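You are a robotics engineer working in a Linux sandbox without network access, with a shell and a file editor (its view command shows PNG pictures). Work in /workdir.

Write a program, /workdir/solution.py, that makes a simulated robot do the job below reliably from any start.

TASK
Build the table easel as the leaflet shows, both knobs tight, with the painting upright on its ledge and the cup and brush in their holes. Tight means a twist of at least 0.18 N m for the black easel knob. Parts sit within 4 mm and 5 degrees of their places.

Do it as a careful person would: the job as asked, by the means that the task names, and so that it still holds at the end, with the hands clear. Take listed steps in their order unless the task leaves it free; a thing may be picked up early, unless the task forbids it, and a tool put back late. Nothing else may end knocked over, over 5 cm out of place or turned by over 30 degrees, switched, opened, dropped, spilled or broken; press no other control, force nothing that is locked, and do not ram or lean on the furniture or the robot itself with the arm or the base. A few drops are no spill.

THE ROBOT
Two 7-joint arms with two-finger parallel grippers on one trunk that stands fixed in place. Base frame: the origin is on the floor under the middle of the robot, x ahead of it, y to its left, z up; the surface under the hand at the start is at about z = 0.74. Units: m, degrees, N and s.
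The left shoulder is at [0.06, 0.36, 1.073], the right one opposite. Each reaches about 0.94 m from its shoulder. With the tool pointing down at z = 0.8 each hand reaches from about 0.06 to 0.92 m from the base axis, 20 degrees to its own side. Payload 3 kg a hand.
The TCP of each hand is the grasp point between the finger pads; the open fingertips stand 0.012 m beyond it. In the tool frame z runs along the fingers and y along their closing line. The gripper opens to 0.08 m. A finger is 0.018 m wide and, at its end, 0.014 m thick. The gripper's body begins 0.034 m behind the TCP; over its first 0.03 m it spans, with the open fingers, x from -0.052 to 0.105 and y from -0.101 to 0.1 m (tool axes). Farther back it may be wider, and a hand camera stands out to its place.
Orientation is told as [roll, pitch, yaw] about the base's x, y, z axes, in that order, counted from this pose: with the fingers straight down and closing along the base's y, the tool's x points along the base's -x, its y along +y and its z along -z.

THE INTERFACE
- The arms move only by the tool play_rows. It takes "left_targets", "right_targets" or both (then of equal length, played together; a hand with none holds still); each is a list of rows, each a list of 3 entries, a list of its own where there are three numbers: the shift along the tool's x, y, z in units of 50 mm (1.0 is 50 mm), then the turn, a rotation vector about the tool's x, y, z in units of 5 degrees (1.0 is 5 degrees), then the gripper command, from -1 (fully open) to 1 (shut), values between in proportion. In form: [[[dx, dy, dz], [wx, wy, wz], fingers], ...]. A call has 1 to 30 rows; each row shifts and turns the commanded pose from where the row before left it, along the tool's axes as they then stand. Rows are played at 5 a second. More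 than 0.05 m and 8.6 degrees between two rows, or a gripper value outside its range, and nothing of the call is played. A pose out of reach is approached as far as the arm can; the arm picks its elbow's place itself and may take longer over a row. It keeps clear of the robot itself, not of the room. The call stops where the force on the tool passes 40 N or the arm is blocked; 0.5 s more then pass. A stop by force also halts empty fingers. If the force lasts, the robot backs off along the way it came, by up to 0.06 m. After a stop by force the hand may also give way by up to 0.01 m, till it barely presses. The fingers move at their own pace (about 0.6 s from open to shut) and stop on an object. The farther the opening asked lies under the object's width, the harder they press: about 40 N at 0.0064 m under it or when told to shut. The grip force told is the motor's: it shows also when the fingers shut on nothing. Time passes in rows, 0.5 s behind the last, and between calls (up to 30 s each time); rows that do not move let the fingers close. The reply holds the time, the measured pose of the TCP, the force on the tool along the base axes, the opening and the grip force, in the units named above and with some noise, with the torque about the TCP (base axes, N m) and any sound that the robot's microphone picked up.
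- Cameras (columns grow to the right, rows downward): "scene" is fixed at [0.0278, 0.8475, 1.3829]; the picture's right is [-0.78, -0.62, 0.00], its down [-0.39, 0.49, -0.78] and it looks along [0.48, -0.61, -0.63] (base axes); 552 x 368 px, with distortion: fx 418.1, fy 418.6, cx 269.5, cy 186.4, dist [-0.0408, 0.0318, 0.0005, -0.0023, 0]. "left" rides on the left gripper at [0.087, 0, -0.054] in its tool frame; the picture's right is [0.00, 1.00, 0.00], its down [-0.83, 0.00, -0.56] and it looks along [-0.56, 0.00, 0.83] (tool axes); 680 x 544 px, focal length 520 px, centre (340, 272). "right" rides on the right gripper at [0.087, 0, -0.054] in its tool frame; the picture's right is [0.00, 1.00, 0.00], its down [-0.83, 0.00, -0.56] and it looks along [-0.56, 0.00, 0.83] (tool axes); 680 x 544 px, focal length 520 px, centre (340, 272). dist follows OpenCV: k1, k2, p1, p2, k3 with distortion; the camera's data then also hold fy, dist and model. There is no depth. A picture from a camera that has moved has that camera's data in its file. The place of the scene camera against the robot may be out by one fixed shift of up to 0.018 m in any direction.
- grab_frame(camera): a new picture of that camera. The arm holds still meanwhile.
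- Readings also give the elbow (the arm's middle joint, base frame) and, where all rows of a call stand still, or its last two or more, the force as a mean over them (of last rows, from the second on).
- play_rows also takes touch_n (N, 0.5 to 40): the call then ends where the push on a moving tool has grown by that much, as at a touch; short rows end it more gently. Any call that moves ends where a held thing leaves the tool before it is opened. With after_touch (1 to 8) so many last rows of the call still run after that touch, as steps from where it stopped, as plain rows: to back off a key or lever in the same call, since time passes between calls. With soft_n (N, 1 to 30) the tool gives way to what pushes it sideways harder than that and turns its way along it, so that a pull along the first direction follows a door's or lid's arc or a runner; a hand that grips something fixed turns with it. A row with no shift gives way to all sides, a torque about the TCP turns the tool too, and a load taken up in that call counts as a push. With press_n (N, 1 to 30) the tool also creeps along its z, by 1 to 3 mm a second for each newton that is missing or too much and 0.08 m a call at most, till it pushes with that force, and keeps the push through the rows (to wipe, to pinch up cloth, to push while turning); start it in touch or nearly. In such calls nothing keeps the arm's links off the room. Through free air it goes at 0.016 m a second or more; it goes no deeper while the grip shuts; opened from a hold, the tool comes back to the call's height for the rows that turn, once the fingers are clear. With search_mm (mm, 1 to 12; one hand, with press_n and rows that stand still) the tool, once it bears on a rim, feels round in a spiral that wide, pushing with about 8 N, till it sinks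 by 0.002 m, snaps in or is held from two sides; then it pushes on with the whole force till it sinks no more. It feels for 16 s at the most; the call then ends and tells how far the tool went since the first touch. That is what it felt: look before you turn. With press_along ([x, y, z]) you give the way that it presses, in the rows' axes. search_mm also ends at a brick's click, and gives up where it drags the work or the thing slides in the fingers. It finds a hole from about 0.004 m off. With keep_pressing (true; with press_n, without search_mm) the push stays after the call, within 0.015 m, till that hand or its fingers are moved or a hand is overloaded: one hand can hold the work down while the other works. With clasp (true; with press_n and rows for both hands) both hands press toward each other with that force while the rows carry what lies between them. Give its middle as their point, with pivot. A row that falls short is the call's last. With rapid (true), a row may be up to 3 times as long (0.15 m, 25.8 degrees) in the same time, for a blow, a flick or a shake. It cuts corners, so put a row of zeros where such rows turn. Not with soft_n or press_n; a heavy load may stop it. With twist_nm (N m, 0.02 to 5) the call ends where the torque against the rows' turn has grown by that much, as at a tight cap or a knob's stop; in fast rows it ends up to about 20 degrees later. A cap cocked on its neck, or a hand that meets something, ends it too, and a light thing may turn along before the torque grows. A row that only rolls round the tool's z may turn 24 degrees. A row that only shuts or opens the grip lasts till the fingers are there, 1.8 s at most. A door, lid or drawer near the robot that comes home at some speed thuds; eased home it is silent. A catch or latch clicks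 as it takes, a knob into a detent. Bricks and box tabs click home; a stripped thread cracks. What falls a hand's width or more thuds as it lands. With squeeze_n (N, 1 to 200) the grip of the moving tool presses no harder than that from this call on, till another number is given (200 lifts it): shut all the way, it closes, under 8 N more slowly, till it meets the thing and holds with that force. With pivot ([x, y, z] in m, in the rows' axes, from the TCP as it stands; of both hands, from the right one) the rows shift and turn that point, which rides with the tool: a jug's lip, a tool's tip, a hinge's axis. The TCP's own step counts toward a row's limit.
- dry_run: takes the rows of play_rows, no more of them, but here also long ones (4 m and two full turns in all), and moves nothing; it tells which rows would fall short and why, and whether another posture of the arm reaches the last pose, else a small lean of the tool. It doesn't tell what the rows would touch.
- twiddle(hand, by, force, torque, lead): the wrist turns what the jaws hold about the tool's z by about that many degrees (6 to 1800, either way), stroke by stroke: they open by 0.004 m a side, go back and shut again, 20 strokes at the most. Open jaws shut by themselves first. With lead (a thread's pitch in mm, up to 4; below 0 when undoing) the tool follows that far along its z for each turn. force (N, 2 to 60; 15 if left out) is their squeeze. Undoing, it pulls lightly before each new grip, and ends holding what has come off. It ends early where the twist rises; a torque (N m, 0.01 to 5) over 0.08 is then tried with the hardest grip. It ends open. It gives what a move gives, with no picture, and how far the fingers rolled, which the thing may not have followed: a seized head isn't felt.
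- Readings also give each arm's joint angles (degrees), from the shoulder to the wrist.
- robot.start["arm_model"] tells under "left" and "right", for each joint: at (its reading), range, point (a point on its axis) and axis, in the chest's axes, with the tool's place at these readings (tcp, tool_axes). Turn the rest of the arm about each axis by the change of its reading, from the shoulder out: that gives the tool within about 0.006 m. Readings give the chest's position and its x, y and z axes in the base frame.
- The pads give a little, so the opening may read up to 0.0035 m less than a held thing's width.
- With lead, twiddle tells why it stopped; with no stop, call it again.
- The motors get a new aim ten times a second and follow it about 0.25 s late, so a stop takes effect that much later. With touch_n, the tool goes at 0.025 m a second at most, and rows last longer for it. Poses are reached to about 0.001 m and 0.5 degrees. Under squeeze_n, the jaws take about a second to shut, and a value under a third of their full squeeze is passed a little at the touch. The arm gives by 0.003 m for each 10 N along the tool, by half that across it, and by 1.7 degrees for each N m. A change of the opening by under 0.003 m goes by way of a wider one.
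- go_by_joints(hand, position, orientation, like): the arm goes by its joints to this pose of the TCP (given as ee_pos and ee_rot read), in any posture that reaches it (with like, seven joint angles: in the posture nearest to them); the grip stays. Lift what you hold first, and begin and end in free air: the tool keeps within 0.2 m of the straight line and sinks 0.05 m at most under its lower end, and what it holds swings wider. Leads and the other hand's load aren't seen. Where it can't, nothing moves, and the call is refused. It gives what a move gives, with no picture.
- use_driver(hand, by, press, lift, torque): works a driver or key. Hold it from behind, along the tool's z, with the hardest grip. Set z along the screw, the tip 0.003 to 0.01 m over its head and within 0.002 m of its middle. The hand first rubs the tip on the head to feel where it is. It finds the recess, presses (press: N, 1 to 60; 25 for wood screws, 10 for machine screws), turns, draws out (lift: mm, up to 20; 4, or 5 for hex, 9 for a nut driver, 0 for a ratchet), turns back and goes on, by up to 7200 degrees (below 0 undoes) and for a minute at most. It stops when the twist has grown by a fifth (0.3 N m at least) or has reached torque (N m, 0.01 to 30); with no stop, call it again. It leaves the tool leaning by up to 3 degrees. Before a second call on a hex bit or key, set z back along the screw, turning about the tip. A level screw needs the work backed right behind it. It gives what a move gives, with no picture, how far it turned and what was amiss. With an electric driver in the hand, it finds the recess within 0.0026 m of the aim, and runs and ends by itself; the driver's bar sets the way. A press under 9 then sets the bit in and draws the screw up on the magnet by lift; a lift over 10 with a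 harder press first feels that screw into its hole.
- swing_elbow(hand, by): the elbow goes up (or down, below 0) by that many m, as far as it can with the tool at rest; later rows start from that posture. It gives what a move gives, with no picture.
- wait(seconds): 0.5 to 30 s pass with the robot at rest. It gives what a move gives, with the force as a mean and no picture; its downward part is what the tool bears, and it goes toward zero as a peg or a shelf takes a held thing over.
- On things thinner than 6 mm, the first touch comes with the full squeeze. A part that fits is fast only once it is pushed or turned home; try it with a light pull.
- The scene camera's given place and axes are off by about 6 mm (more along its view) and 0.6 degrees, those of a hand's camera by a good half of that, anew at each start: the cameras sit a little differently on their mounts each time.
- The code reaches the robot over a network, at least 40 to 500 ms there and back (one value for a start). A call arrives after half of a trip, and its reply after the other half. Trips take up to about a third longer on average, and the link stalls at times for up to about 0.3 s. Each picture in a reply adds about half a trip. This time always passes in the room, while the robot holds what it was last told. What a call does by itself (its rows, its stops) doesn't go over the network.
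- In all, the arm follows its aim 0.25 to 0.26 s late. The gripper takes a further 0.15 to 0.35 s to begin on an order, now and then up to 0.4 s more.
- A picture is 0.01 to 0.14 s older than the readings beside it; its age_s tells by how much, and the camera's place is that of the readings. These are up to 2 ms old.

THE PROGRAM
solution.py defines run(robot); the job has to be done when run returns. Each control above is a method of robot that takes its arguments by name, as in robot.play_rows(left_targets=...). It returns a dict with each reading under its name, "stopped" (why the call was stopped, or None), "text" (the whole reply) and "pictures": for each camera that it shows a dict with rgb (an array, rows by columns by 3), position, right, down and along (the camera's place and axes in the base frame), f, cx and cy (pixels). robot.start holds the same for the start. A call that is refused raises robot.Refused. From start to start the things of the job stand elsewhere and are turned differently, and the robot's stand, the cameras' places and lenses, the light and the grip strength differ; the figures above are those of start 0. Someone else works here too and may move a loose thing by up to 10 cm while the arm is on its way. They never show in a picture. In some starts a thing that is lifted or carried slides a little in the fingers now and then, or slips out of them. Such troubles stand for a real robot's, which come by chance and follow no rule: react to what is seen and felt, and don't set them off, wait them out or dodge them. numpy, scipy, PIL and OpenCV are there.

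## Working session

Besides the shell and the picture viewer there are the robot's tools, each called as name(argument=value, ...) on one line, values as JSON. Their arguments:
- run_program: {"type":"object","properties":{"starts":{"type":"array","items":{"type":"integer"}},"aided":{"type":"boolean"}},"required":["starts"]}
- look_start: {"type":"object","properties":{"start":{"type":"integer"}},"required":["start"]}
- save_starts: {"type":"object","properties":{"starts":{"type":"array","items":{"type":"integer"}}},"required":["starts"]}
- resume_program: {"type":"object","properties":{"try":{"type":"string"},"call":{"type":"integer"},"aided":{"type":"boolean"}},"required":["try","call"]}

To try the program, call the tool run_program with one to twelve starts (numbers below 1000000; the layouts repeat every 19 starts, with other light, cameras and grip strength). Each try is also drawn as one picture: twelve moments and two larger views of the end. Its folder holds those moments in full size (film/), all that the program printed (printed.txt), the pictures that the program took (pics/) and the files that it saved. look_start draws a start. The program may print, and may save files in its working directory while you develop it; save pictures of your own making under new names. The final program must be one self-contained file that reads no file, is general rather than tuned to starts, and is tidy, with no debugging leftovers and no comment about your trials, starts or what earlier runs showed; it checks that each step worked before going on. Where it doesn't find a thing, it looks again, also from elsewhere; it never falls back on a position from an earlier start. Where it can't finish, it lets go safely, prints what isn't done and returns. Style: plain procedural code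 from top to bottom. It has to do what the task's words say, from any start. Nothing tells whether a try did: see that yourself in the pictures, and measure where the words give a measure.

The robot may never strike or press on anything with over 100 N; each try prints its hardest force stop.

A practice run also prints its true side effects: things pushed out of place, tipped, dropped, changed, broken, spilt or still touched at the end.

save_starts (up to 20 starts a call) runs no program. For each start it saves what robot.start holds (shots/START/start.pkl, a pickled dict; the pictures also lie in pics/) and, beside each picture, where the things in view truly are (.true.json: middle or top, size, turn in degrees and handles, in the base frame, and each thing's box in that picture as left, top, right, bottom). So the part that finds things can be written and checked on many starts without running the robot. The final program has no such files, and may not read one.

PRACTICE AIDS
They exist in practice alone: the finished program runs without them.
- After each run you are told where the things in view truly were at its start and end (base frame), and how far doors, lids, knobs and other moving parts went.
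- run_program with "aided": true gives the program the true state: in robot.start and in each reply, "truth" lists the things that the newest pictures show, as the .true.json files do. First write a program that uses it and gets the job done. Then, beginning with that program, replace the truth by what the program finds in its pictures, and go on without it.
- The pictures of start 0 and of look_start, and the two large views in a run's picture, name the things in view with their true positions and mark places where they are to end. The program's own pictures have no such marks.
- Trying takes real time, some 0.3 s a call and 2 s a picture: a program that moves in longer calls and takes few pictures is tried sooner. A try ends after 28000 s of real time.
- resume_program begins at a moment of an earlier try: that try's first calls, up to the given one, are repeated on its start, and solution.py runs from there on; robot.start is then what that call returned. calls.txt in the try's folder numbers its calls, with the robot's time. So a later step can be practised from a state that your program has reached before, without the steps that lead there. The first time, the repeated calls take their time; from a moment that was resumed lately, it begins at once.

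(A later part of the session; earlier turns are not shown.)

```bash
cd /workdir; sed -n 1,260p src/80_work.py
```

```text
# ---------------------------------------------------------------- handling the parts

def note_grip(hand, name, pose, grip):
    """Notes that a hand has shut on a part at a pose; the pads set it straight between them."""
    held = inverse(tool(hand)) @ pose
    held = held if gap(held, inverse(grip["tool"]))[1] < 8 else inverse(grip["tool"])
    held = frame(rotation=align((held @ grip["tool"])[:3, 1], Y)) @ held
    state["held"][hand], state["bite"][hand] = (name, shifted(held, -Y * (held @ grip["tool"])[1, 3])), opening(hand)


def holds(hand, grip):
    return -3.5 * MM < opening(hand) - grip["width"] < 2.5 * MM


def pick(hand, name, grip, station):
    """Grips a part and lifts it; where the fingertips have to go near to the ground, they feel for it first."""
    _, planned, width, _ = station
    depths = np.arange(0, 10, 0.25) * MM
    room = finger_room(np.array([shifted(planned, -depth * Z) for depth in depths]), width, bodies_of(parts_now([name])))
    spare = depths[np.r_[room[:-1] < 0, True].argmax()]
    sink = np.clip(spare - MM, 0, grip["sink"])
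    at = planned = shifted(planned, -sink * Z)
    spare -= sink
    set_grip(hand, width)
    travel(hand, shifted(at, 0.04 * Z))
    settle(hand, shifted(at, 0.04 * Z), MM)
    views, others = [look(hand)], parts_now([name])
    _, quality = refined(kind_of(name), state["poses"][name], views, spread_of(1.5, 1.5), others, True)
    print("    last look %.2f" % quality, (apply(_, SHAPES[kind_of(name)]["middle"]) - apply(state["poses"][name], SHAPES[kind_of(name)]["middle"])) / MM)  #DBG
    expect(name, quality > 0.4 or shown(parts_named([name]), views, others) < 50)
    if nudge(hand, -0.034 * Z, 0.004, touch_n=5):
        nudge(hand, 0.05 * Z, 0.008)
        expect(name, False)
    if feel(hand, (at[2, 3] - tool(hand)[2, 3] - (spare < 6 * MM) * (spare + 3 * MM)) * Z, 3):
        at = shifted(at, np.clip(tool(hand)[2, 3] + max(spare * (spare < 6 * MM), MM) - at[2, 3], -3 * MM, 3 * MM) * Z)
    for rise in (0, 1.3 * MM, 2.6 * MM):
        settle(hand, shifted(at, rise * Z), 0.8 * MM)
        set_grip(hand, 0)
        print("    pick", name, "width %.1f" % (opening(hand) / MM), p6(inverse(at) @ tool(hand)), "dz %.1f" % ((at - planned)[2, 3] / MM), spare / MM, sink / MM)  #DBG
        if opening(hand) < grip["width"] + 2.5 * MM:
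            break
        set_grip(hand, width)
    if not holds(hand, grip):
        set_grip(hand, width)
        nudge(hand, 0.05 * Z, 0.008)
        expect(name, False)
    note_grip(hand, name, shifted(state["poses"].pop(name), (at - planned)[:3, 3]), grip)
    state["tried"].pop(name, None)
    nudge(hand, 0.04 * Z, 0.008)


def release(hand, name, width, out):
    """Lets the part, which is known by this name from now on, settle between the fingers; then opens them and draws back."""
    state["poses"][name] = tool(hand) @ state["held"].pop(hand)[1]
    set_grip(hand, min(width, opening(hand) + 4.5 * MM))
    set_grip(hand, width)
    nudge(hand, out, 0.01)


def put_down(hand, spot, station):
    name, grip = state["held"][hand]
    at = shifted(nearest_spin(name, spot, station[1] @ grip) @ inverse(grip), station[3] * Z)
    travel(hand, shifted(at, 0.02 * Z))
    settle(hand, shifted(at, 0.02 * Z), MM)
    nudge(hand, -0.014 * Z, 0.004, touch_n=3) or feel(hand, -(0.006 if station[3] else 0.012) * Z, 2, 0.6 * MM)
    print("    put_down", name, p6(inverse(at) @ tool(hand)))  #DBG
    release(hand, name, station[2], 0.05 * Z)
    state["poses"][name] = set_level(name, state["poses"][name])
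    state["poses"][name][2, 3] = spot[2, 3]


def set_aside(hand):
    """Lays the part in a hand down in a free spot."""
    name, grip = state["held"][hand][0], grip_now(hand)
    for attitude in attitudes_of(kind_of(name)):
        options = [(stations(kind_of(name), spot, [grip], bodies_of(parts_now([name])), Z, [0.024])[hand][0], spot) for spot in resting_spots(name, attitude, True)]
        station, spot = min(options, key=lambda option: option[0][0], default=((np.inf,), None))
        if np.isfinite(station[0]):
            return put_down(hand, spot, station)
    nudge(hand, (state["table"] - tool(hand)[2, 3]) * Z, 0.004, touch_n=3)
    release(hand, name, min(0.08, opening(hand) + 0.02), 0.05 * Z)
    state["missing"].add(name)


def hand_over(hand, goal):
    """Passes a slat that is held by its edges to the other hand, which takes it by its faces."""
    name, taker = state["held"][hand][0], other(hand)
    park(taker)
    set_grip(taker, 0.03)
    for giving, grip, side in meetings(hand, goal):
        if reach(hand, giving) and go(taker, drawn_back(load_pose(hand) @ side @ grip["tool"], 0.17), 8):
            break
    else:
        park(taker)
        set_aside(hand)
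        raise RuntimeError("the hands cannot meet")
    fit_load(hand, [look(taker), look(hand)])
    at = load_pose(hand) @ side @ grip["tool"]
    try:
        if not move(taker, drawn_back(at, 0.03), 0.005, touch_n=4):
            settle(taker, drawn_back(at, 0.03), MM)
            if not move(taker, at, 0.003, touch_n=3):
                set_grip(taker, 0)
        status("handed %s" % p6(grip["tool"]), taker)  #DBG
        if not holds(taker, grip):
            raise RuntimeError("the other hand missed the slat")
        note_grip(taker, name, load_pose(hand) @ side, grip)
        del state["held"][hand]
    finally:
        for empty in set(HANDS) - set(state["held"]):
            set_grip(empty, 0.055 if empty == hand else 0.03)
            move(empty, drawn_back(state["aim"][empty], 0.17), 0.015)
    park(hand)


def draw_out(name):
    """Draws a part that no grip reaches into the open, if there is a way."""
    _, hand, at, shift = best_drag(name)
    if hand:
        print("  drag", hand, p6(at), shift / MM, tz(kind_of(name)))  #DBG
        park(other(hand))
        set_grip(hand, 0)
        travel(hand, shifted(at, 0.03 * Z))
        settle(hand, shifted(at, 0.03 * Z), MM)
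        nudge(hand, -0.024 * Z, 0.004, touch_n=4) or feel(hand, -0.012 * Z, 3)
        state["missing"].add(name)
        state["poses"][name] = shifted(state["poses"][name], shift)
        press(hand, [shifted(state["aim"][hand], shift * max(0, row - 4) / 25) for row in range(30)], -Z, 4, soft_n=10)
        status("dragged %s" % (p6(tool(hand)) - p6(at))[:3], hand)  #DBG
        nudge(hand, 0.04 * Z, 0.008)


def push_base(hand, start, shift):
    """Slides the base with two open fingers, starting anew where it sticks, and looks where it has got to."""
    way = unit(shift)
    park(other(hand))
    set_grip(hand, 0.08)
    travel(hand, shifted(start, 0.04 * Z - 0.008 * way))
    settle(hand, shifted(start, 0.04 * Z - 0.008 * way), MM)
    landed = nudge(hand, -0.04 * Z, 0.004, touch_n=5)
    if not landed:
        for _ in range(4):
            stuck = move(hand, shifted(start, shift + 0.002 * Z), 0.004, touch_n=22)
            status("pushed", hand)  #DBG
            if not stuck:
                break
        shift = way * max(0, way @ (tool(hand) - start)[:3, 3])
        state["poses"].update({name: shifted(state["poses"][name], shift) for name in easel_names()})
        nudge(hand, -0.006 * way, 0.003)
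    nudge(hand, 0.05 * Z, 0.01)
    expect("base", not landed)
    look_over_easel()


def nearest_spin(name, pose, now):
    """Of the poses that are the same for a symmetric part, the one nearest to another."""
    count = SPINS.get(kind_of(name), 1)
    angle = yaw_of(pose[:3, :3].T @ now[:3, 0])
    return pose @ frame(rotation=turn(Z, angle if count > 2 else 180 * round(angle / 180) * (count - 1)))


def guide_moves(goal):
    """For each upright that guides a part, the move from its place on the base to where it stands."""
    return [state["poses"][guide] @ inverse(PLACES[guide]["pose"]) for guide in PLACES[goal]["on"]] or [state["poses"]["base"]]


def spans(goal):
    return len(PLACES[goal]["on"]) == 2


def gate_of(goal):
    """The pose at which a part enters its place, as its guides stand, and the way in."""
    place, moves = PLACES[goal], guide_moves(goal)
    gate = shifted(place["pose"], -place["way"] * place["entry"])
    if len(moves) == 1:
        return moves[0] @ gate, moves[0][:3, :3] @ place["way"]
    ends = [apply(move @ gate, end) for move, end in zip(moves, ENDS)]
    return frame(np.mean(ends, axis=0), turn(Z, yaw_of(ends[1] - ends[0]))), -Z


def mouths_of(goal):
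    """The poses from which a part enters. One that spans both uprights goes in aslant, one end after the other;
    the first end then draws its upright along."""
    gate, moves = gate_of(goal)[0], guide_moves(goal)
    if len(moves) == 1:
        return [gate]
    aslant, nominal = gate @ frame(rotation=turn(Y, -2.4)), shifted(PLACES[goal]["pose"], PLACES[goal]["entry"] * Z)
    shifts = [apply(move @ nominal, end) - apply(aslant, end) for move, end in zip(moves, ENDS)]
    return [shifted(aslant, shift - (kind_of(goal) == "slat") * gate[:3, 0] * (gate[:3, 0] @ shift)) for shift in shifts]


def hold_at(hand, goal, pose, within=0.45 * MM):
    """Brings the part in a hand to a pose close by, minding most the end that goes in first."""
    grip = state["held"][hand][1]
    settle(hand, nearest_spin(goal, pose, load_pose(hand)) @ inverse(grip), within, apply(grip, lead_points(goal)))


def bring(hand, goal, station):
    """Carries the part to just before its place, with a look from above the easel, and measures how it sits in the hand.
    Returns the station, which is another if the part has slid in the fingers."""
    grip, gate = state["held"][hand][1], gate_of(goal)[0]
    hover = shifted(nearest_spin(goal, gate, station[1] @ grip), state["poses"]["base"][:3, :3] @ PLACES[goal]["hover"])
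    top = max(apply(pose, SHAPES[kind]["corners"])[:, 2].max() for kind, pose in parts_named(easel_names()))
    rise = top + 0.025 - apply(hover, SHAPES[kind_of(goal)]["corners"])[:, 2].min()
    if go(hand, shifted(hover, max(rise, 0.01) * Z) @ inverse(grip)):
        watchful_look(hand)
    travel(hand, hover @ inverse(grip))
    (measure_knob if kind_of(goal) == "knob" else measure_load)(hand, goal)
    park(other(hand))
    distance, angle = gap(inverse(grip), inverse(state["held"][hand][1]))
    if distance > (3.5 if kind_of(goal) == "knob" else 5) * MM or angle > 5:
        station = end_stations(goal, [grip_now(hand)])[hand][0]
        if kind_of(goal) == "knob" or not np.isfinite(station[0]):
            set_aside(hand)
            raise RuntimeError(f"the {kind_of(goal)} has slid in the fingers")
        travel(hand, nearest_spin(goal, hover, load_pose(hand)) @ inverse(state["held"][hand][1]))
    state["placing"] = goal
    return station


KNOB_TWIST, PITCH, STROKE, KNOB_STROKES = 0.35, 1.2 * MM, 270, 7
HEXAGON = circle(1, 6)[[0, 3, 1, 4, 2, 5]]
HOPS = np.vstack([(0, 0), 1.2 * HEXAGON[:, ::-1], 2.2 * HEXAGON, 4.2 * HEXAGON[:2], 3.3 * HEXAGON[:, ::-1]]) * MM
# The ways (degrees, in the base's axes) in which a part may lean to find its hole, and how far (mm) it starts from the hole's edge.
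LEANS = {"upright": (list(itertools.product((7, -7), repeat=2)), 5), "brace": ([(8, 6), (-8, 6)], 3.5),
         "brush": (circle(10, 8), 3), "cup": (circle(6, 8), 4)}


def depth_of(hand, goal):
    gate, way = gate_of(goal)
    return (load_pose(hand)[:3, 3] - gate[:3, 3]) @ way


def draw_together(hand, goal, mouth):
    """The ledge's weight spreads the uprights: the rail, on one stud, pushes them along until they resist.
    Returns the pose at which its other hole is then over the other stud."""
    along = state["poses"]["base"][:3, 0]
    hold_at(hand, goal, shifted(mouth, 2 * MM * Z), 0.8 * MM)
    feel(hand, 0.013 * along, 2)
    status("drawn", hand)  #DBG
    return shifted(mouth, along * ((load_pose(hand) - mouth)[:3, 3] @ along - 2.5 * MM))


def push_home(hand, goal):
    """Pushes a part on with a yielding hand, harder each time; tells whether it has reached its place."""
    for force in (5, 5, 8, 11):
        before = depth_of(hand, goal)
        press(hand, [state["aim"][hand]] * 10, gate_of(goal)[1], force, soft_n=2)
        status("pushed %d" % force, hand)  #DBG
        left = PLACES[goal]["entry"] - depth_of(hand, goal)
        if left < MM or depth_of(hand, goal) < before + MM and not 3.5 * MM < left < PLACES[goal]["entry"] - (8 if kind_of(goal) == "peg" else 4) * MM:
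            break
    return left < 3.5 * MM


def lean_in(hand, goal):
    """Leans the part, slides its lowest corner into the corner of the hole and stands it up; tells whether it went home."""
    (leans, inset), base, grip = LEANS[kind_of(goal)], state["poses"]["base"][:3, :3], state["held"][hand][1]
```

```bash
cd /workdir; sed -n 260,505p src/80_work.py
```

```text
    (leans, inset), base, grip = LEANS[kind_of(goal)], state["poses"]["base"][:3, :3], state["held"][hand][1]
    gate, lead, options = nearest_spin(goal, gate_of(goal)[0], load_pose(hand)), lead_points(goal), []
    for lean in [base @ (*lean, 0) for lean in leans]:
        corner = lead[(apply(gate, lead) @ lean).argmax()]
        about, slide = frame(apply(gate, corner)), unit(lean) * inset * MM
        start = shifted(about @ frame(rotation=turn(np.cross(Z, lean), 1)) @ inverse(about) @ gate, 2 * MM * Z - slide) @ inverse(grip)
        room = room_along(hand, [shifted(start, by) for by in (0 * Z, 2 * slide - 0.008 * Z)], loaded=False).min()
        options.append((room - 0.002 * tilt_cost(start), start, corner, slide))
    options.sort(key=lambda option: -option[0])
    print("    leans", *["%.1f" % (option[0] / MM) for option in options])  #DBG
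    for wider, (_, start, corner, slide) in zip((1, 1.35, 1.7), [option for k, option in enumerate(options) if k == 0 or option[0] > 0] * 3):
        start, slide = shifted(start, slide - wider * slide), wider * slide
        move(hand, shifted(start, 0.005 * Z + slide / 2), 0.01, 3)
        settle(hand, start, 0.8 * MM, apply(grip, corner[None]))
        feel(hand, -0.008 * Z, 1.5)
        status("touch", hand)  #DBG
        press(hand, line(hand, state["aim"][hand], shifted(state["aim"][hand], 2 * slide), 0.8 * MM), -Z, 2)
        upright = shifted(gate, apply(load_pose(hand), corner) - apply(gate, corner)) @ inverse(grip)
        press(hand, line(hand, state["aim"][hand], upright, 2 * MM, 1.5), -Z, 2, soft_n=2)
        status("stood", hand)  #DBG
        if push_home(hand, goal):
            return True
        nudge(hand, Z * (depth_of(hand, goal) + 0.008), 3 * MM)
    return False


def hop_in(hand, goal):
    """Feels the part into its place, with small hops where it lands on the rim; tells whether it went in.
    A long part that meets the rim too far down has tipped in the fingers."""
    way, inside = gate_of(goal)[1], (7.5 if kind_of(goal) == "peg" else 3) * MM
    across = state["poses"]["base"][:3, :3] @ align(-Z, PLACES[goal]["way"])[:, :2]
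    for end, mouth in enumerate(mouths_of(goal)):
        if end and kind_of(goal) == "rail":
            mouth = draw_together(hand, goal, mouth)
        for hop in HOPS:
            hold_at(hand, goal, shifted(mouth, across @ hop - way * 2 * MM))
            stopped = feel(hand, way * (inside + 4.5 * MM), 1.5)
            if kind_of(goal) == "peg" and 4.5 * MM < depth_of(hand, goal) < inside:
                feel(hand, way * 5 * MM, 3)
            status("hop %s" % (hop / MM), hand)  #DBG
            if (load_pose(hand) - mouth)[:3, 3] @ way > inside:
                if stopped and spans(goal):
                    return False
                break
            nudge(hand, -way * 2.5 * MM, 2 * MM)
        else:
            return False
    return True


def slide_home(hand, goal, short):
    """Slides the entered part on, to its place or to short of it, from where it drops; tells whether it got there."""
    gate, way = gate_of(goal)
    left = lambda: PLACES[goal]["entry"] - depth_of(hand, goal)
    if kind_of(goal) == "rail":
        gate = shifted(state["poses"]["base"] @ PLACES[goal]["pose"], -way * PLACES[goal]["entry"])
    for _ in range(3):
        if spans(goal):
            hold_at(hand, goal, shifted(gate, way * depth_of(hand, goal)), 0.8 * MM)
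        if left() > short + 6 * MM:
            nudge(hand, way * (left() - short - 4 * MM), 2.5 * MM, touch_n=4)
            status("slide", hand)  #DBG
        elif not feel(hand, way * (left() - short + 3 * MM * (short == 0)), 4) or left() < short + 2.5 * MM:
            break
    status("home", hand)  #DBG
    if left() < short + (12 if PLACES[goal]["drop"] else 2.5) * MM and kind_of(goal) != "peg":
        return True
    return short == 0 and (left() < 8 * MM or not spans(goal)) and push_home(hand, goal)


def press_peg(goal):
    """Pushes a peg home with shut fingertips, since the ledge works it outward when the easel rocks; tells whether it felt home."""
    seat, way = seat_of(goal, state["poses"][goal]), gate_of(goal)[1]
    found = peg_stations(seat, parts_now([goal]))
    options = sorted(((cost, at, hand) for hand in HANDS for cost, at, _, _ in found[hand] if np.isfinite(cost)), key=lambda option: option[0])
    for cost, at, hand in options[:5]:
        print("    press_peg", goal, hand, "%.1f" % cost)  #DBG
        park(other(hand))
        set_grip(hand, 0)
        if reach(hand, shifted(at, -0.022 * way)):
            break
    else:
        return False
    settle(hand, shifted(at, -0.022 * way), MM)
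    left = lambda: (at - tool(hand))[:3, 3] @ way
    for force in (3, 5):
        felt = feel(hand, way * (left() + 6 * MM), force)
        status("peg left %.1f" % (left() / MM), hand)  #DBG
        if left() < 1.5 * MM:
            break
    home = felt and -5 * MM < left() < 3 * MM
    nudge(hand, -way * (0.015 - left()), 0.005)
    true_state(goal)  #DBG
    if home:
        state["poses"][goal] = seat
    return home


def weight_on(hand):
    return -call("wait", seconds=1.0)[hand + "_mean force"][2]


def catch_thread(hand, goal):
    """Sets the knob on its stud and turns it a little; tells whether a light pull shows that the thread has caught."""
    gate, free = gate_of(goal)[0], weight_on(hand)
    for hop in HOPS[:13]:
        hold_at(hand, goal, shifted(gate, 1.3 * tool(hand)[:3, :2] @ hop[::-1] + 3 * MM * Z), 0.6 * MM)
        feel(hand, -7 * MM * Z, 2)
        status("stud %s" % (hop / MM), hand)  #DBG
        press(hand, [spun(hand, -angle) for angle in range(0, 105, 8)], -Z, 3, soft_n=1.5)
        status("turned", hand)  #DBG
        nudge(hand, 3.5 * MM * Z, MM)
        if weight_on(hand) > free + 0.7:
            feel(hand, -5 * MM * Z, 3)
            return True
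        nudge(hand, 2 * MM * Z, MM)
        move(hand, spun(hand, 104))
    nudge(hand, 0.008 * Z)
    return False


def rolled(hand, degrees):
    """Poses that roll the tool about its own axis."""
    count = int(abs(degrees) / 23) + 1
    return [state["aim"][hand] @ frame(rotation=turn(Z, degrees * (k + 1) / count)) for k in range(count)]


def run_down(hand):
    """Runs the caught knob down most of its thread, in long strokes with a light grip."""
    sense = np.sign(arm_chain(hand, joints(hand)[None])[1][0, 6] @ tool(hand)[:3, 2])
    for _ in range(KNOB_STROKES):
        back = rolled(hand, sense * (EASY_POSTURE[6] - joints(hand)[6]) - STROKE / 2)
        if set_grip(hand, 0.036, back + [shifted(back[-1], -PITCH * STROKE / 360 * Z)]) or set_grip(hand, 0.0245, rolled(hand, STROKE)):
            raise RuntimeError("the hand was stopped while it turned the knob")
        status("stroke %s %s" % (joints(hand)[6], tz("knob")), hand)  #DBG
    set_grip(hand, 0.036, rolled(hand, -STROKE / 2))


def tighten(hand, goal):
    """Turns the knob on until a new grip no longer moves it before the twist has risen."""
    for _ in range(8):
        reply = call("twiddle", hand=hand, by=1800, lead=PITCH / MM, torque=KNOB_TWIST, force=40)
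        state["aim"][hand] = tool(hand)
        status("twiddle %s %s" % (reply["fingers rolled"], reply["stopped"]), hand)  #DBG
        if "torque asked for" in (reply["stopped"] or "") and abs(reply["fingers rolled"]) < 20:
            state["tight"].add(goal)
            break
    set_grip(hand, 0.045)
    nudge(hand, 0.03 * Z, 0.01)
    state["poses"][goal] = guide_moves(goal)[0] @ PLACES[goal]["pose"]
    if goal not in state["tight"]:
        raise RuntimeError("the knob does not get tight")


def fit_knob(hand, goal, station):
    bring(hand, goal, station)
    if not catch_thread(hand, goal):
        raise RuntimeError("the knob does not catch on its stud")
    centre = load_pose(hand)[:3, 3]
    release(hand, goal, 0.042, 0 * Z)
    settle(hand, posed(centre + 0.016 * Z, spin_and_lean(tool(hand))[0]), MM)
    checkpoint("caught")  #DBG
    run_down(hand)
    tighten(hand, goal)


def tighten_again(hand, goal):
    """Goes back to a knob that is on its stud, and turns it tight."""
    above = [posed(state["poses"][goal][:3, 3] + 0.046 * Z, spin) for spin in range(0, 360, 30)]
    above = above[arm_room(hand, np.array(above), bodies_of(parts_now()), spine_parked(other(hand)), 0.1).argmax()]
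    park(other(hand))
    set_grip(hand, 0.042)
    travel(hand, above)
    settle(hand, above, MM)
    nudge(hand, -0.03 * Z, 0.004, touch_n=3)
    tighten(hand, goal)


def take_out(hand, goal):
    """Draws a part that did not go in back; one that spans both uprights is measured and set level first, lest it lifts them."""
    if spans(goal) and depth_of(hand, goal) > 0:
        measure_load(hand, goal)
        park(other(hand))
        gate, way = gate_of(goal)
        hold_at(hand, goal, shifted(gate, way * min((apply(load_pose(hand), ENDS) - gate[:3, 3]) @ way)), 0.8 * MM)
        status("levelled", hand)  #DBG
    nudge(hand, -gate_of(goal)[1] * max(0, depth_of(hand, goal) + 0.01), 3 * MM)


def fit_part(hand, goal, station):
    kind, station, (gate, way) = kind_of(goal), bring(hand, goal, station), gate_of(goal)
    if not (lean_in(hand, goal) if kind in LEANS else hop_in(hand, goal) and slide_home(hand, goal, station[3])):
        take_out(hand, goal)
        raise RuntimeError(f"the {kind} does not go in")
    if kind == "brush":
        hold_at(hand, goal, shifted(gate, way * (depth_of(hand, goal) - 0.5 * MM)))
        status("centred", hand)  #DBG
    release(hand, goal, station[2], -way * (depth_of(hand, goal) + (0.035 if kind == "brush" else 0.012)))
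    state["poses"][goal] = state["poses"][goal] @ PLACES[goal]["tips"]


def seat_of(goal, near):
    """Where a part belongs as the easel stands, turned like a pose near it."""
    moves, place = guide_moves(goal), PLACES[goal]
    return nearest_spin(goal, (moves[0] if len(moves) == 1 else state["poses"]["base"]) @ place["pose"] @ place["tips"], near)


def misfit(goal, pose):
    """How far (m) and by what angle (degrees) a pose is off a part's seat."""
    seat, middle = seat_of(goal, pose), SHAPES[kind_of(goal)]["middle"]
    return np.linalg.norm(apply(pose, middle) - apply(seat, middle)), gap(pose, seat)[1]


def check_seat(hand, goal):
    """Looks whether a part sits in its place, in doubt with both hands' cameras; if not, it counts as loose again."""
    kind, way, seat = kind_of(goal), gate_of(goal)[1], seat_of(goal, state["poses"][goal])
    short = (seat - state["poses"][goal])[:3, 3] @ way
    starts = [seat, shifted(state["poses"][goal], way * short)] + [shifted(state["poses"][goal], way * part) for part in np.arange(0, short - 0.003, 0.006)]
    state["poses"][goal], views, quality = starts[1], [], 0.0
    spread = spread_of([1.5, 1.5, 0.5], 0.5) if kind == "knob" else spread_of(1.5, 1.5)
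    farthest, steepest = (7 * MM, 2.2 if state["attempt"] < 4 else 6) if kind == "brush" else (5 * MM, 6)
    for eye in (hand, other(hand)):
        park(other(eye))
        fresh = easel_views(eye, goal, goal, seat, 0.8 * MM)
        anchor(fresh, apply(seat, lead_points(goal)).mean(0), goal)
        views += fresh
        if views:
            fits = [(fit([(kind, start)], views, start, spread, parts_now([goal]), play=True), start) for start in starts]
            (move, quality), start = max(fits, key=lambda found: found[0][1] + 0.1 * (misfit(goal, found[0][0] @ found[1])[0] < 5 * MM))
            state["poses"][goal] = move @ start
            distance, angle = misfit(goal, move @ start)
            note_fit(views)  #DBG
            true_state(goal)  #DBG
            print("    seat %.1f mm %.1f deg" % (distance / MM, angle), *["%.2f" % found[0][1] for found in fits], p6(inverse(seat) @ move @ start))  #DBG
            if quality > 0.5 and distance < farthest and angle < steepest:
                break
    else:
        if views and not (kind == "peg" and press_peg(goal)):
            state["poses"][goal + " astray"] = state["poses"].pop(goal)
            expect(goal + " astray", quality > 0.7)
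            raise RuntimeError(f"the {kind} does not sit in its place")
    state["poses"][goal][2, 3] = seat[2, 3]
```

```bash
cd /workdir; cat src/70_see.py
```

```text
# ---------------------------------------------------------------- measuring close up

SURVEY = {"left": [(0.42, 0.20), (0.70, 0.22), (0.68, 0.55), (0.42, 0.58)], "right": [(0.42, -0.05), (0.70, -0.05), (0.70, -0.36), (0.42, -0.38)]}
FIXTURES = ["base", "small_tray", "long_tray", "leaflet"]
FOUND = {kind: {"leaflet": 0.3, "base": 0.25}.get(kind, 0.4) for kind in RESTS}


def easel_names():
    return [name for name in state["poses"] if name == "base" or name in PLACES]


def parts_named(names):
    return [(kind_of(name), state["poses"][name]) for name in names]


def shown(parts, views, others):
    """How many edge points of some parts the views show."""
    return sum(len(visible_edges(view, parts, others)[0]) for view in views)


def information(view, parts, others, pivot):
    """How sharply a view would tell the six small moves of some parts about a pivot."""
    points, tangents = visible_edges(view, parts, others)
    _, _, gain, weight = edge_courses(view, points, tangents)
    rates = twist_rates(points, gain, pivot)
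    return rates.T @ (rates * weight[:, None]) * min(1.0, 100 / max(weight.sum(), 1)) ** 0.5 / 4


def viewpoints(hand, target, ranges, tilts):
    """Clear tool poses from which a hand's camera looks at a point, as (cost, pose), one for each place of the camera."""
    places = list(itertools.product(ranges, range(0, 360, 24), tilts))
    poses = np.array([eye_pose(hand, target, *place, roll) for place in places for roll in (0, 50, -50, 110, -110, 180)])
    fixed, skin = bodies_of(parts_now()), np.vstack([PALM_SKIN[::4], finger_points(opening(hand))[::5]])
    room = np.min([distances(fixed, carried(poses, skin), 0.04).min(1) - 0.01, arm_room(hand, poses, fixed, spine_now(other(hand)), 0.03),
                   distances(arm_bodies(other(hand)), carried(poses, skin), 0.08, False).min(1) - 0.05], axis=0)
    cost = np.where(room > 0.012, tilt_cost(poses) + 30 * (0.03 - room), np.inf).reshape(len(places), -1)
    return [(row.min(), poses[6 * k + row.argmin()]) for k, row in enumerate(cost) if np.isfinite(row.min())]


def watchful_look(hand):
    """Takes a picture, and makes sure that the easel, if it is in view, has not been moved."""
    view, easel, rest = look(hand), parts_named(easel_names()), parts_now(easel_names())
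    if shown(easel, [view], rest) > 150:
        quality = fit(easel, [view], state["poses"]["base"], spread_of(3, 0.7), rest)[1]
        print("    watch %.2f" % quality, view["id"]) if quality < 0.5 else 0  #DBG
        expect("base", quality > 0.42)
    return view


def survey_point(hand, spots, told_by, known, rates, enough, most):
    """Takes pictures from the most telling of the spots, until the doubt about what rates measure is small enough."""
    mate = arm_bodies(other(hand))
    spots = [(cost, spot, told_by(blank_view(hand, spot, opening(hand), mate))) for cost, spot in spots]
    doubt = lambda told: np.sqrt(np.einsum("ij,jk,ik->i", rates, np.linalg.inv(told), rates).max())
    views, fewest = [], max(0, len(spots) - 12)
    while len(spots) > fewest and len(views) < most and (not views or doubt(known) > enough):
        effort = [1 + 0.12 * cost + 0.4 * gap(spot, tool(hand))[0] + gap(spot, tool(hand))[1] / 800 for cost, spot, _ in spots]
        volume = [np.linalg.det(known + told) ** -0.1 * doubt(known + told) ** 0.5 for _, _, told in spots]
        _, spot, told = spots.pop(np.argmin(np.multiply(effort, volume)))
        if go(hand, spot):
            views.append(watchful_look(hand))
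            known = known + told
            print("    view", views[-1]["id"], len(spots), "doubt %.2f" % (doubt(known) / MM))  #DBG
    return views


def corner_rates(corners, pivot, way):
    """How points move across a way with the six small moves about a pivot; along the way counts for less."""
    return np.vstack([twist_rates(corners, np.tile(axis * (1 - 0.6 * abs(axis @ way)), (len(corners), 1)), pivot) for axis in align(Z, -way).T])


def look_at(hand, name):
    """Takes close pictures of a lying part and refines its pose."""
    kind, pose = kind_of(name), state["poses"][name]
    pivot, others, spread = pivot_of(kind, pose), parts_now([name]), spread_of([3, 3, 2], 3)
    size = np.ptp(SHAPES[kind]["corners"], axis=0).max()
    spots = viewpoints(hand, pivot[:3, 3], (0.2 + 0.4 * size, 0.38), (20, 40))
    views = survey_point(hand, spots, lambda view: information(view, [(kind, pose)], others, pivot), np.diag(spread ** -2),
                         corner_rates(apply(pose, SHAPES[kind]["corners"]), pivot, -Z), 0.0, 2)
    if not views:
        return
    state["poses"][name], quality = refined(kind, pose, views, spread, others, True)
    print("    look_at", name, "%.2f" % quality, p6(inverse(pivot) @ state["poses"][name] @ inverse(pose) @ pivot))  #DBG
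    note_fit(views)  #DBG
    expect(name, quality > 0.55)


def expect(name, seen):
    if not seen:
        state["missing"].add(name)
        raise RuntimeError(f"the {kind_of(name)} is not where it was")


def overview():
    """Pictures of the whole table from above."""
    views = []
    for hand, side in zip(HANDS, (1, -1)):
        park(other(hand))
        for x, y in SURVEY[hand]:
            if go(hand, eye_pose(hand, np.array([x, y, state["table"]]), 0.58, yaw_of((x - 0.06, y - side * 0.36)) - side * 160, 0)):
                views.append(look(hand))
    return views


def views_round(point):
    """Pictures of a spot on the table from three sides."""
    hand = "left" if point[1] > 0.1 else "right"
    hand = other(hand) if hand in state["held"] else hand
    park(other(hand))
    spots, views = viewpoints(hand, np.array([*point[:2], state["table"]]), (0.45,), (22,)), []
    while spots and len(views) < 3:
        eyes = [(spot @ state["bracket"][hand])[:3, 3] for _, spot in spots]
        apart = [min([0.25] + [np.linalg.norm(eye - view["given"][:3, 3]) for view in views]) for eye in eyes]
        _, spot = spots.pop(np.argmax(np.array(apart) - [0.03 * cost for cost, _ in spots]))
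        if go(hand, spot):
            views.append(look(hand))
    return views


def find(name):
    """Looks for a thing that has fallen or been moved: round its last place, then all over the table."""
    kind, last, found = kind_of(name), state["poses"][name], [(None, 0.0)]
    for wide in (False, True):
        views = overview() if wide else views_round(apply(last, SHAPES[kind]["middle"]))
        found += [(search if name in FIXTURES else search_fallen)(name, views)] if views else []
        pose, value = max(found, key=lambda result: result[1])
        print("    find", name, "%.2f" % found[-1][1], None if found[-1][0] is None else p6(found[-1][0]), tz(kind), [view["id"] for view in views])  #DBG
        if value > FOUND[kind] + (0.1 if wide else 0.4) * (name not in FIXTURES):
            for part in easel_names() if name == "base" else [name]:
                state["poses"][part] = pose @ inverse(last) @ state["poses"][part]
            state["missing"].remove(name)
            state["tried"].setdefault(name, []).append(apply(pose, SHAPES[kind]["middle"]))
            note_fit(views)  #DBG
            return
    if name in FIXTURES and name != "leaflet":
        raise RuntimeError(f"the {kind} is not to be found")


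def lead_points(goal):
    """The corners of a part that go in first, in its own frame."""
    corners = SHAPES[kind_of(goal)]["corners"]
    ahead = corners @ PLACES[goal]["pose"][:3, :3].T @ PLACES[goal]["way"]
    return corners[ahead > ahead.max() - 3 * MM]


def easel_views(hand, name, goal, pose, enough):
    """The pictures that best show a part against the easel."""
    part, easel, rest = [(kind_of(name), pose)], parts_named(set(easel_names()) - {name}), parts_now(easel_names() + [name])
    lead, way = apply(pose, lead_points(goal)), state["poses"]["base"][:3, :3] @ PLACES[goal]["way"]
    pivot = frame(lead.mean(0))

    def told_by(view):
        of_part = information(view, part, easel + rest, pivot)
        of_easel = information(view, easel, part + rest, pivot) + np.diag(spread_of(1.5, 0.4) ** -2)
        return of_part - of_part @ np.linalg.solve(of_part + of_easel, of_part)

    spots = viewpoints(hand, pivot[:3, 3], (0.24, 0.32, 0.43), (30, 48, 62, 74))
    return survey_point(hand, spots, told_by, np.diag(spread_of(3, 2) ** -2), corner_rates(lead, pivot, way), enough, 3)


def anchor(views, point, name=None):
    """Follows the easel if it has been shifted, then sets each view's camera right by it, round a point of interest."""
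    names = [known for known in easel_names() if known != name]
    rest, middle = parts_now(names), frame(apply(state["poses"]["base"], SHAPES["base"]["middle"]))
    views = [view for view in views if shown(parts_named(names), [view], rest) > 60]
    if not views:
        return
    move, quality = fit(parts_named(names), views, middle, spread_of([3, 3, 0.01], [0.01, 0.01, 1.5]), rest, play=True)
    print("    easel %.2f" % quality) if quality < 0.55 else 0  #DBG
    expect("base", quality > 0.4)
    state["poses"].update({known: move @ state["poses"][known] for known in names})
    for view in views:
        slip, _ = fit(parts_named(names), [view], frame(point), spread_of(1.5, 0.4), rest)
        view["given"] = inverse(slip) @ view["given"]
        print("    anchor", view["id"], "%.2f %.2f" % (quality, _), p6(inverse(middle) @ move @ middle)[[0, 1, 5]], p6(inverse(frame(point)) @ slip @ frame(point)))  #DBG


def look_over_easel():
    middle = apply(state["poses"]["base"], SHAPES["base"]["middle"])
    anchor(views_round(middle), middle)


def refit(name, views, spread):
    """Refines the pose of a part of the easel; tells how well it matched."""
    pose = state["poses"][name]
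    move, quality = fit([(kind_of(name), pose)], views, pose, spread, parts_now([name]), play=True)
    state["poses"][name] = move @ pose
    print("    refit", name, "%.2f" % quality, p6(inverse(state["poses"]["base"] @ PLACES[name]["pose"]) @ move @ pose))  #DBG
    return quality


def fit_load(hand, views):
    """Refines how the part sits in a hand; only if it does not match near there may it have slid or tipped far."""
    name, pose = state["held"][hand][0], load_pose(hand)
    kind, others, best = kind_of(name), parts_now([name]), -1.0
    firm = {"painting": 0.2, "upright": 1, "ledge": 1, "rail": 1, "brush": 1}.get(kind, 0.4)
    observed = shown([(kind, pose)], [view for view in views if view["hand"] != hand], others) > 40
    slides = [(0, 0, 1.5 if observed else 0.5)] + list(itertools.product((0, 7, -7, 14, -14, 22, -22), (0, 8 * MM), [4]))
    for tip, sink, doubt in slides:
        slide = shifted(tool(hand) @ frame(rotation=turn(Y, tip)), -sink * Z) @ inverse(tool(hand))
        spread = spread_of([doubt, min(doubt, 1.3), doubt], [min(doubt, firm), doubt, min(doubt, firm)])
        move, quality = fit([(kind, slide @ pose)], views, tool(hand), spread, others, play=True)
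        if quality > best + 0.1:
            best, state["held"][hand] = quality, (name, inverse(tool(hand)) @ move @ slide @ pose)
        print("    slide", tip, sink, "%.2f" % quality) if best <= 0.75 or doubt > 2 else 0  #DBG
        if best > 0.75 or shown([(kind, pose)], views, others) < 60:
            break
    print("    load", name, "%.2f" % best, p6(inverse(tool(hand)) @ load_pose(hand) @ inverse(pose) @ tool(hand)), *[shown([(kind, pose)], [view], others) for view in views])  #DBG


def measure_load(hand, goal):
    """Measures with both hands' cameras how the part sits in a hand and how its guides stand."""
    name, pose = state["held"][hand][0], load_pose(hand)
    true_load(hand, goal)  #DBG
    views = easel_views(other(hand), name, goal, pose, 0.3 * MM) + [look(hand)]
    anchor(views, apply(pose, lead_points(goal)).mean(0), name)
    for guide in PLACES[goal]["on"]:
        refit(guide, views, spread_of([0.4, 0.4, 0.01], [0.6, 0.6, 1.5]))
    fit_load(hand, views)
    true_load(hand, goal)  #DBG
    note_fit(views)  #DBG


def measure_knob(hand, goal):
    """Finds the stud from two sides, and the knob above it, with the camera of the hand that holds the knob.
    The knob is midway between the fingers, which sets the camera right."""
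    name, guide, side = state["held"][hand][0], PLACES[goal]["on"][0], 1 if hand == "left" else -1
    views = [look(hand)]
    travel(hand, min(spun(hand, 80), spun(hand, -80), key=lambda pose: abs(side * (wrist_roll(hand, pose)[1] - EASY_POSTURE[6]) - 50)))
    views.append(look(hand))
    fits = [fit([("knob", load_pose(hand))], views[1:], tool(hand), spread, parts_now([name]))
            for spread in (spread_of([1.5, 1, 1], 0.3), spread_of([5, 1, 4], [0.3, 8, 0.3]))]
    held = inverse(tool(hand)) @ fits[int(fits[1][1] > fits[0][1] + 0.1)][0] @ load_pose(hand)
    print("    load", name, "%.2f %.2f" % (fits[0][1], fits[1][1]), p6(held @ inverse(state["held"][hand][1])))  #DBG
    aside = Y * apply(held, SHAPES["knob"]["middle"])[1]
    state["held"][hand] = name, shifted(held, -aside)
    for view in views:
        view["given"] = shifted(view["given"], -view["tool"][:3, :3] @ aside)
    pose = state["poses"][guide]
    move, quality = fit([("stud", pose)], views, pose, spread_of([0.01, 0.01, 1], [0.7, 0.7, 0.01]), parts_now([guide]))
    if quality < 0.3:
        anchor(views, load_pose(hand)[:3, 3], name)
        raise RuntimeError("the stud is not where it was")
    state["poses"][guide] = move @ pose
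    print("    stud", "%.2f" % quality, p6(inverse(state["poses"]["base"] @ PLACES[guide]["pose"]) @ move @ pose))  #DBG
    true_load(hand, goal)  #DBG
    note_fit(views)  #DBG
```

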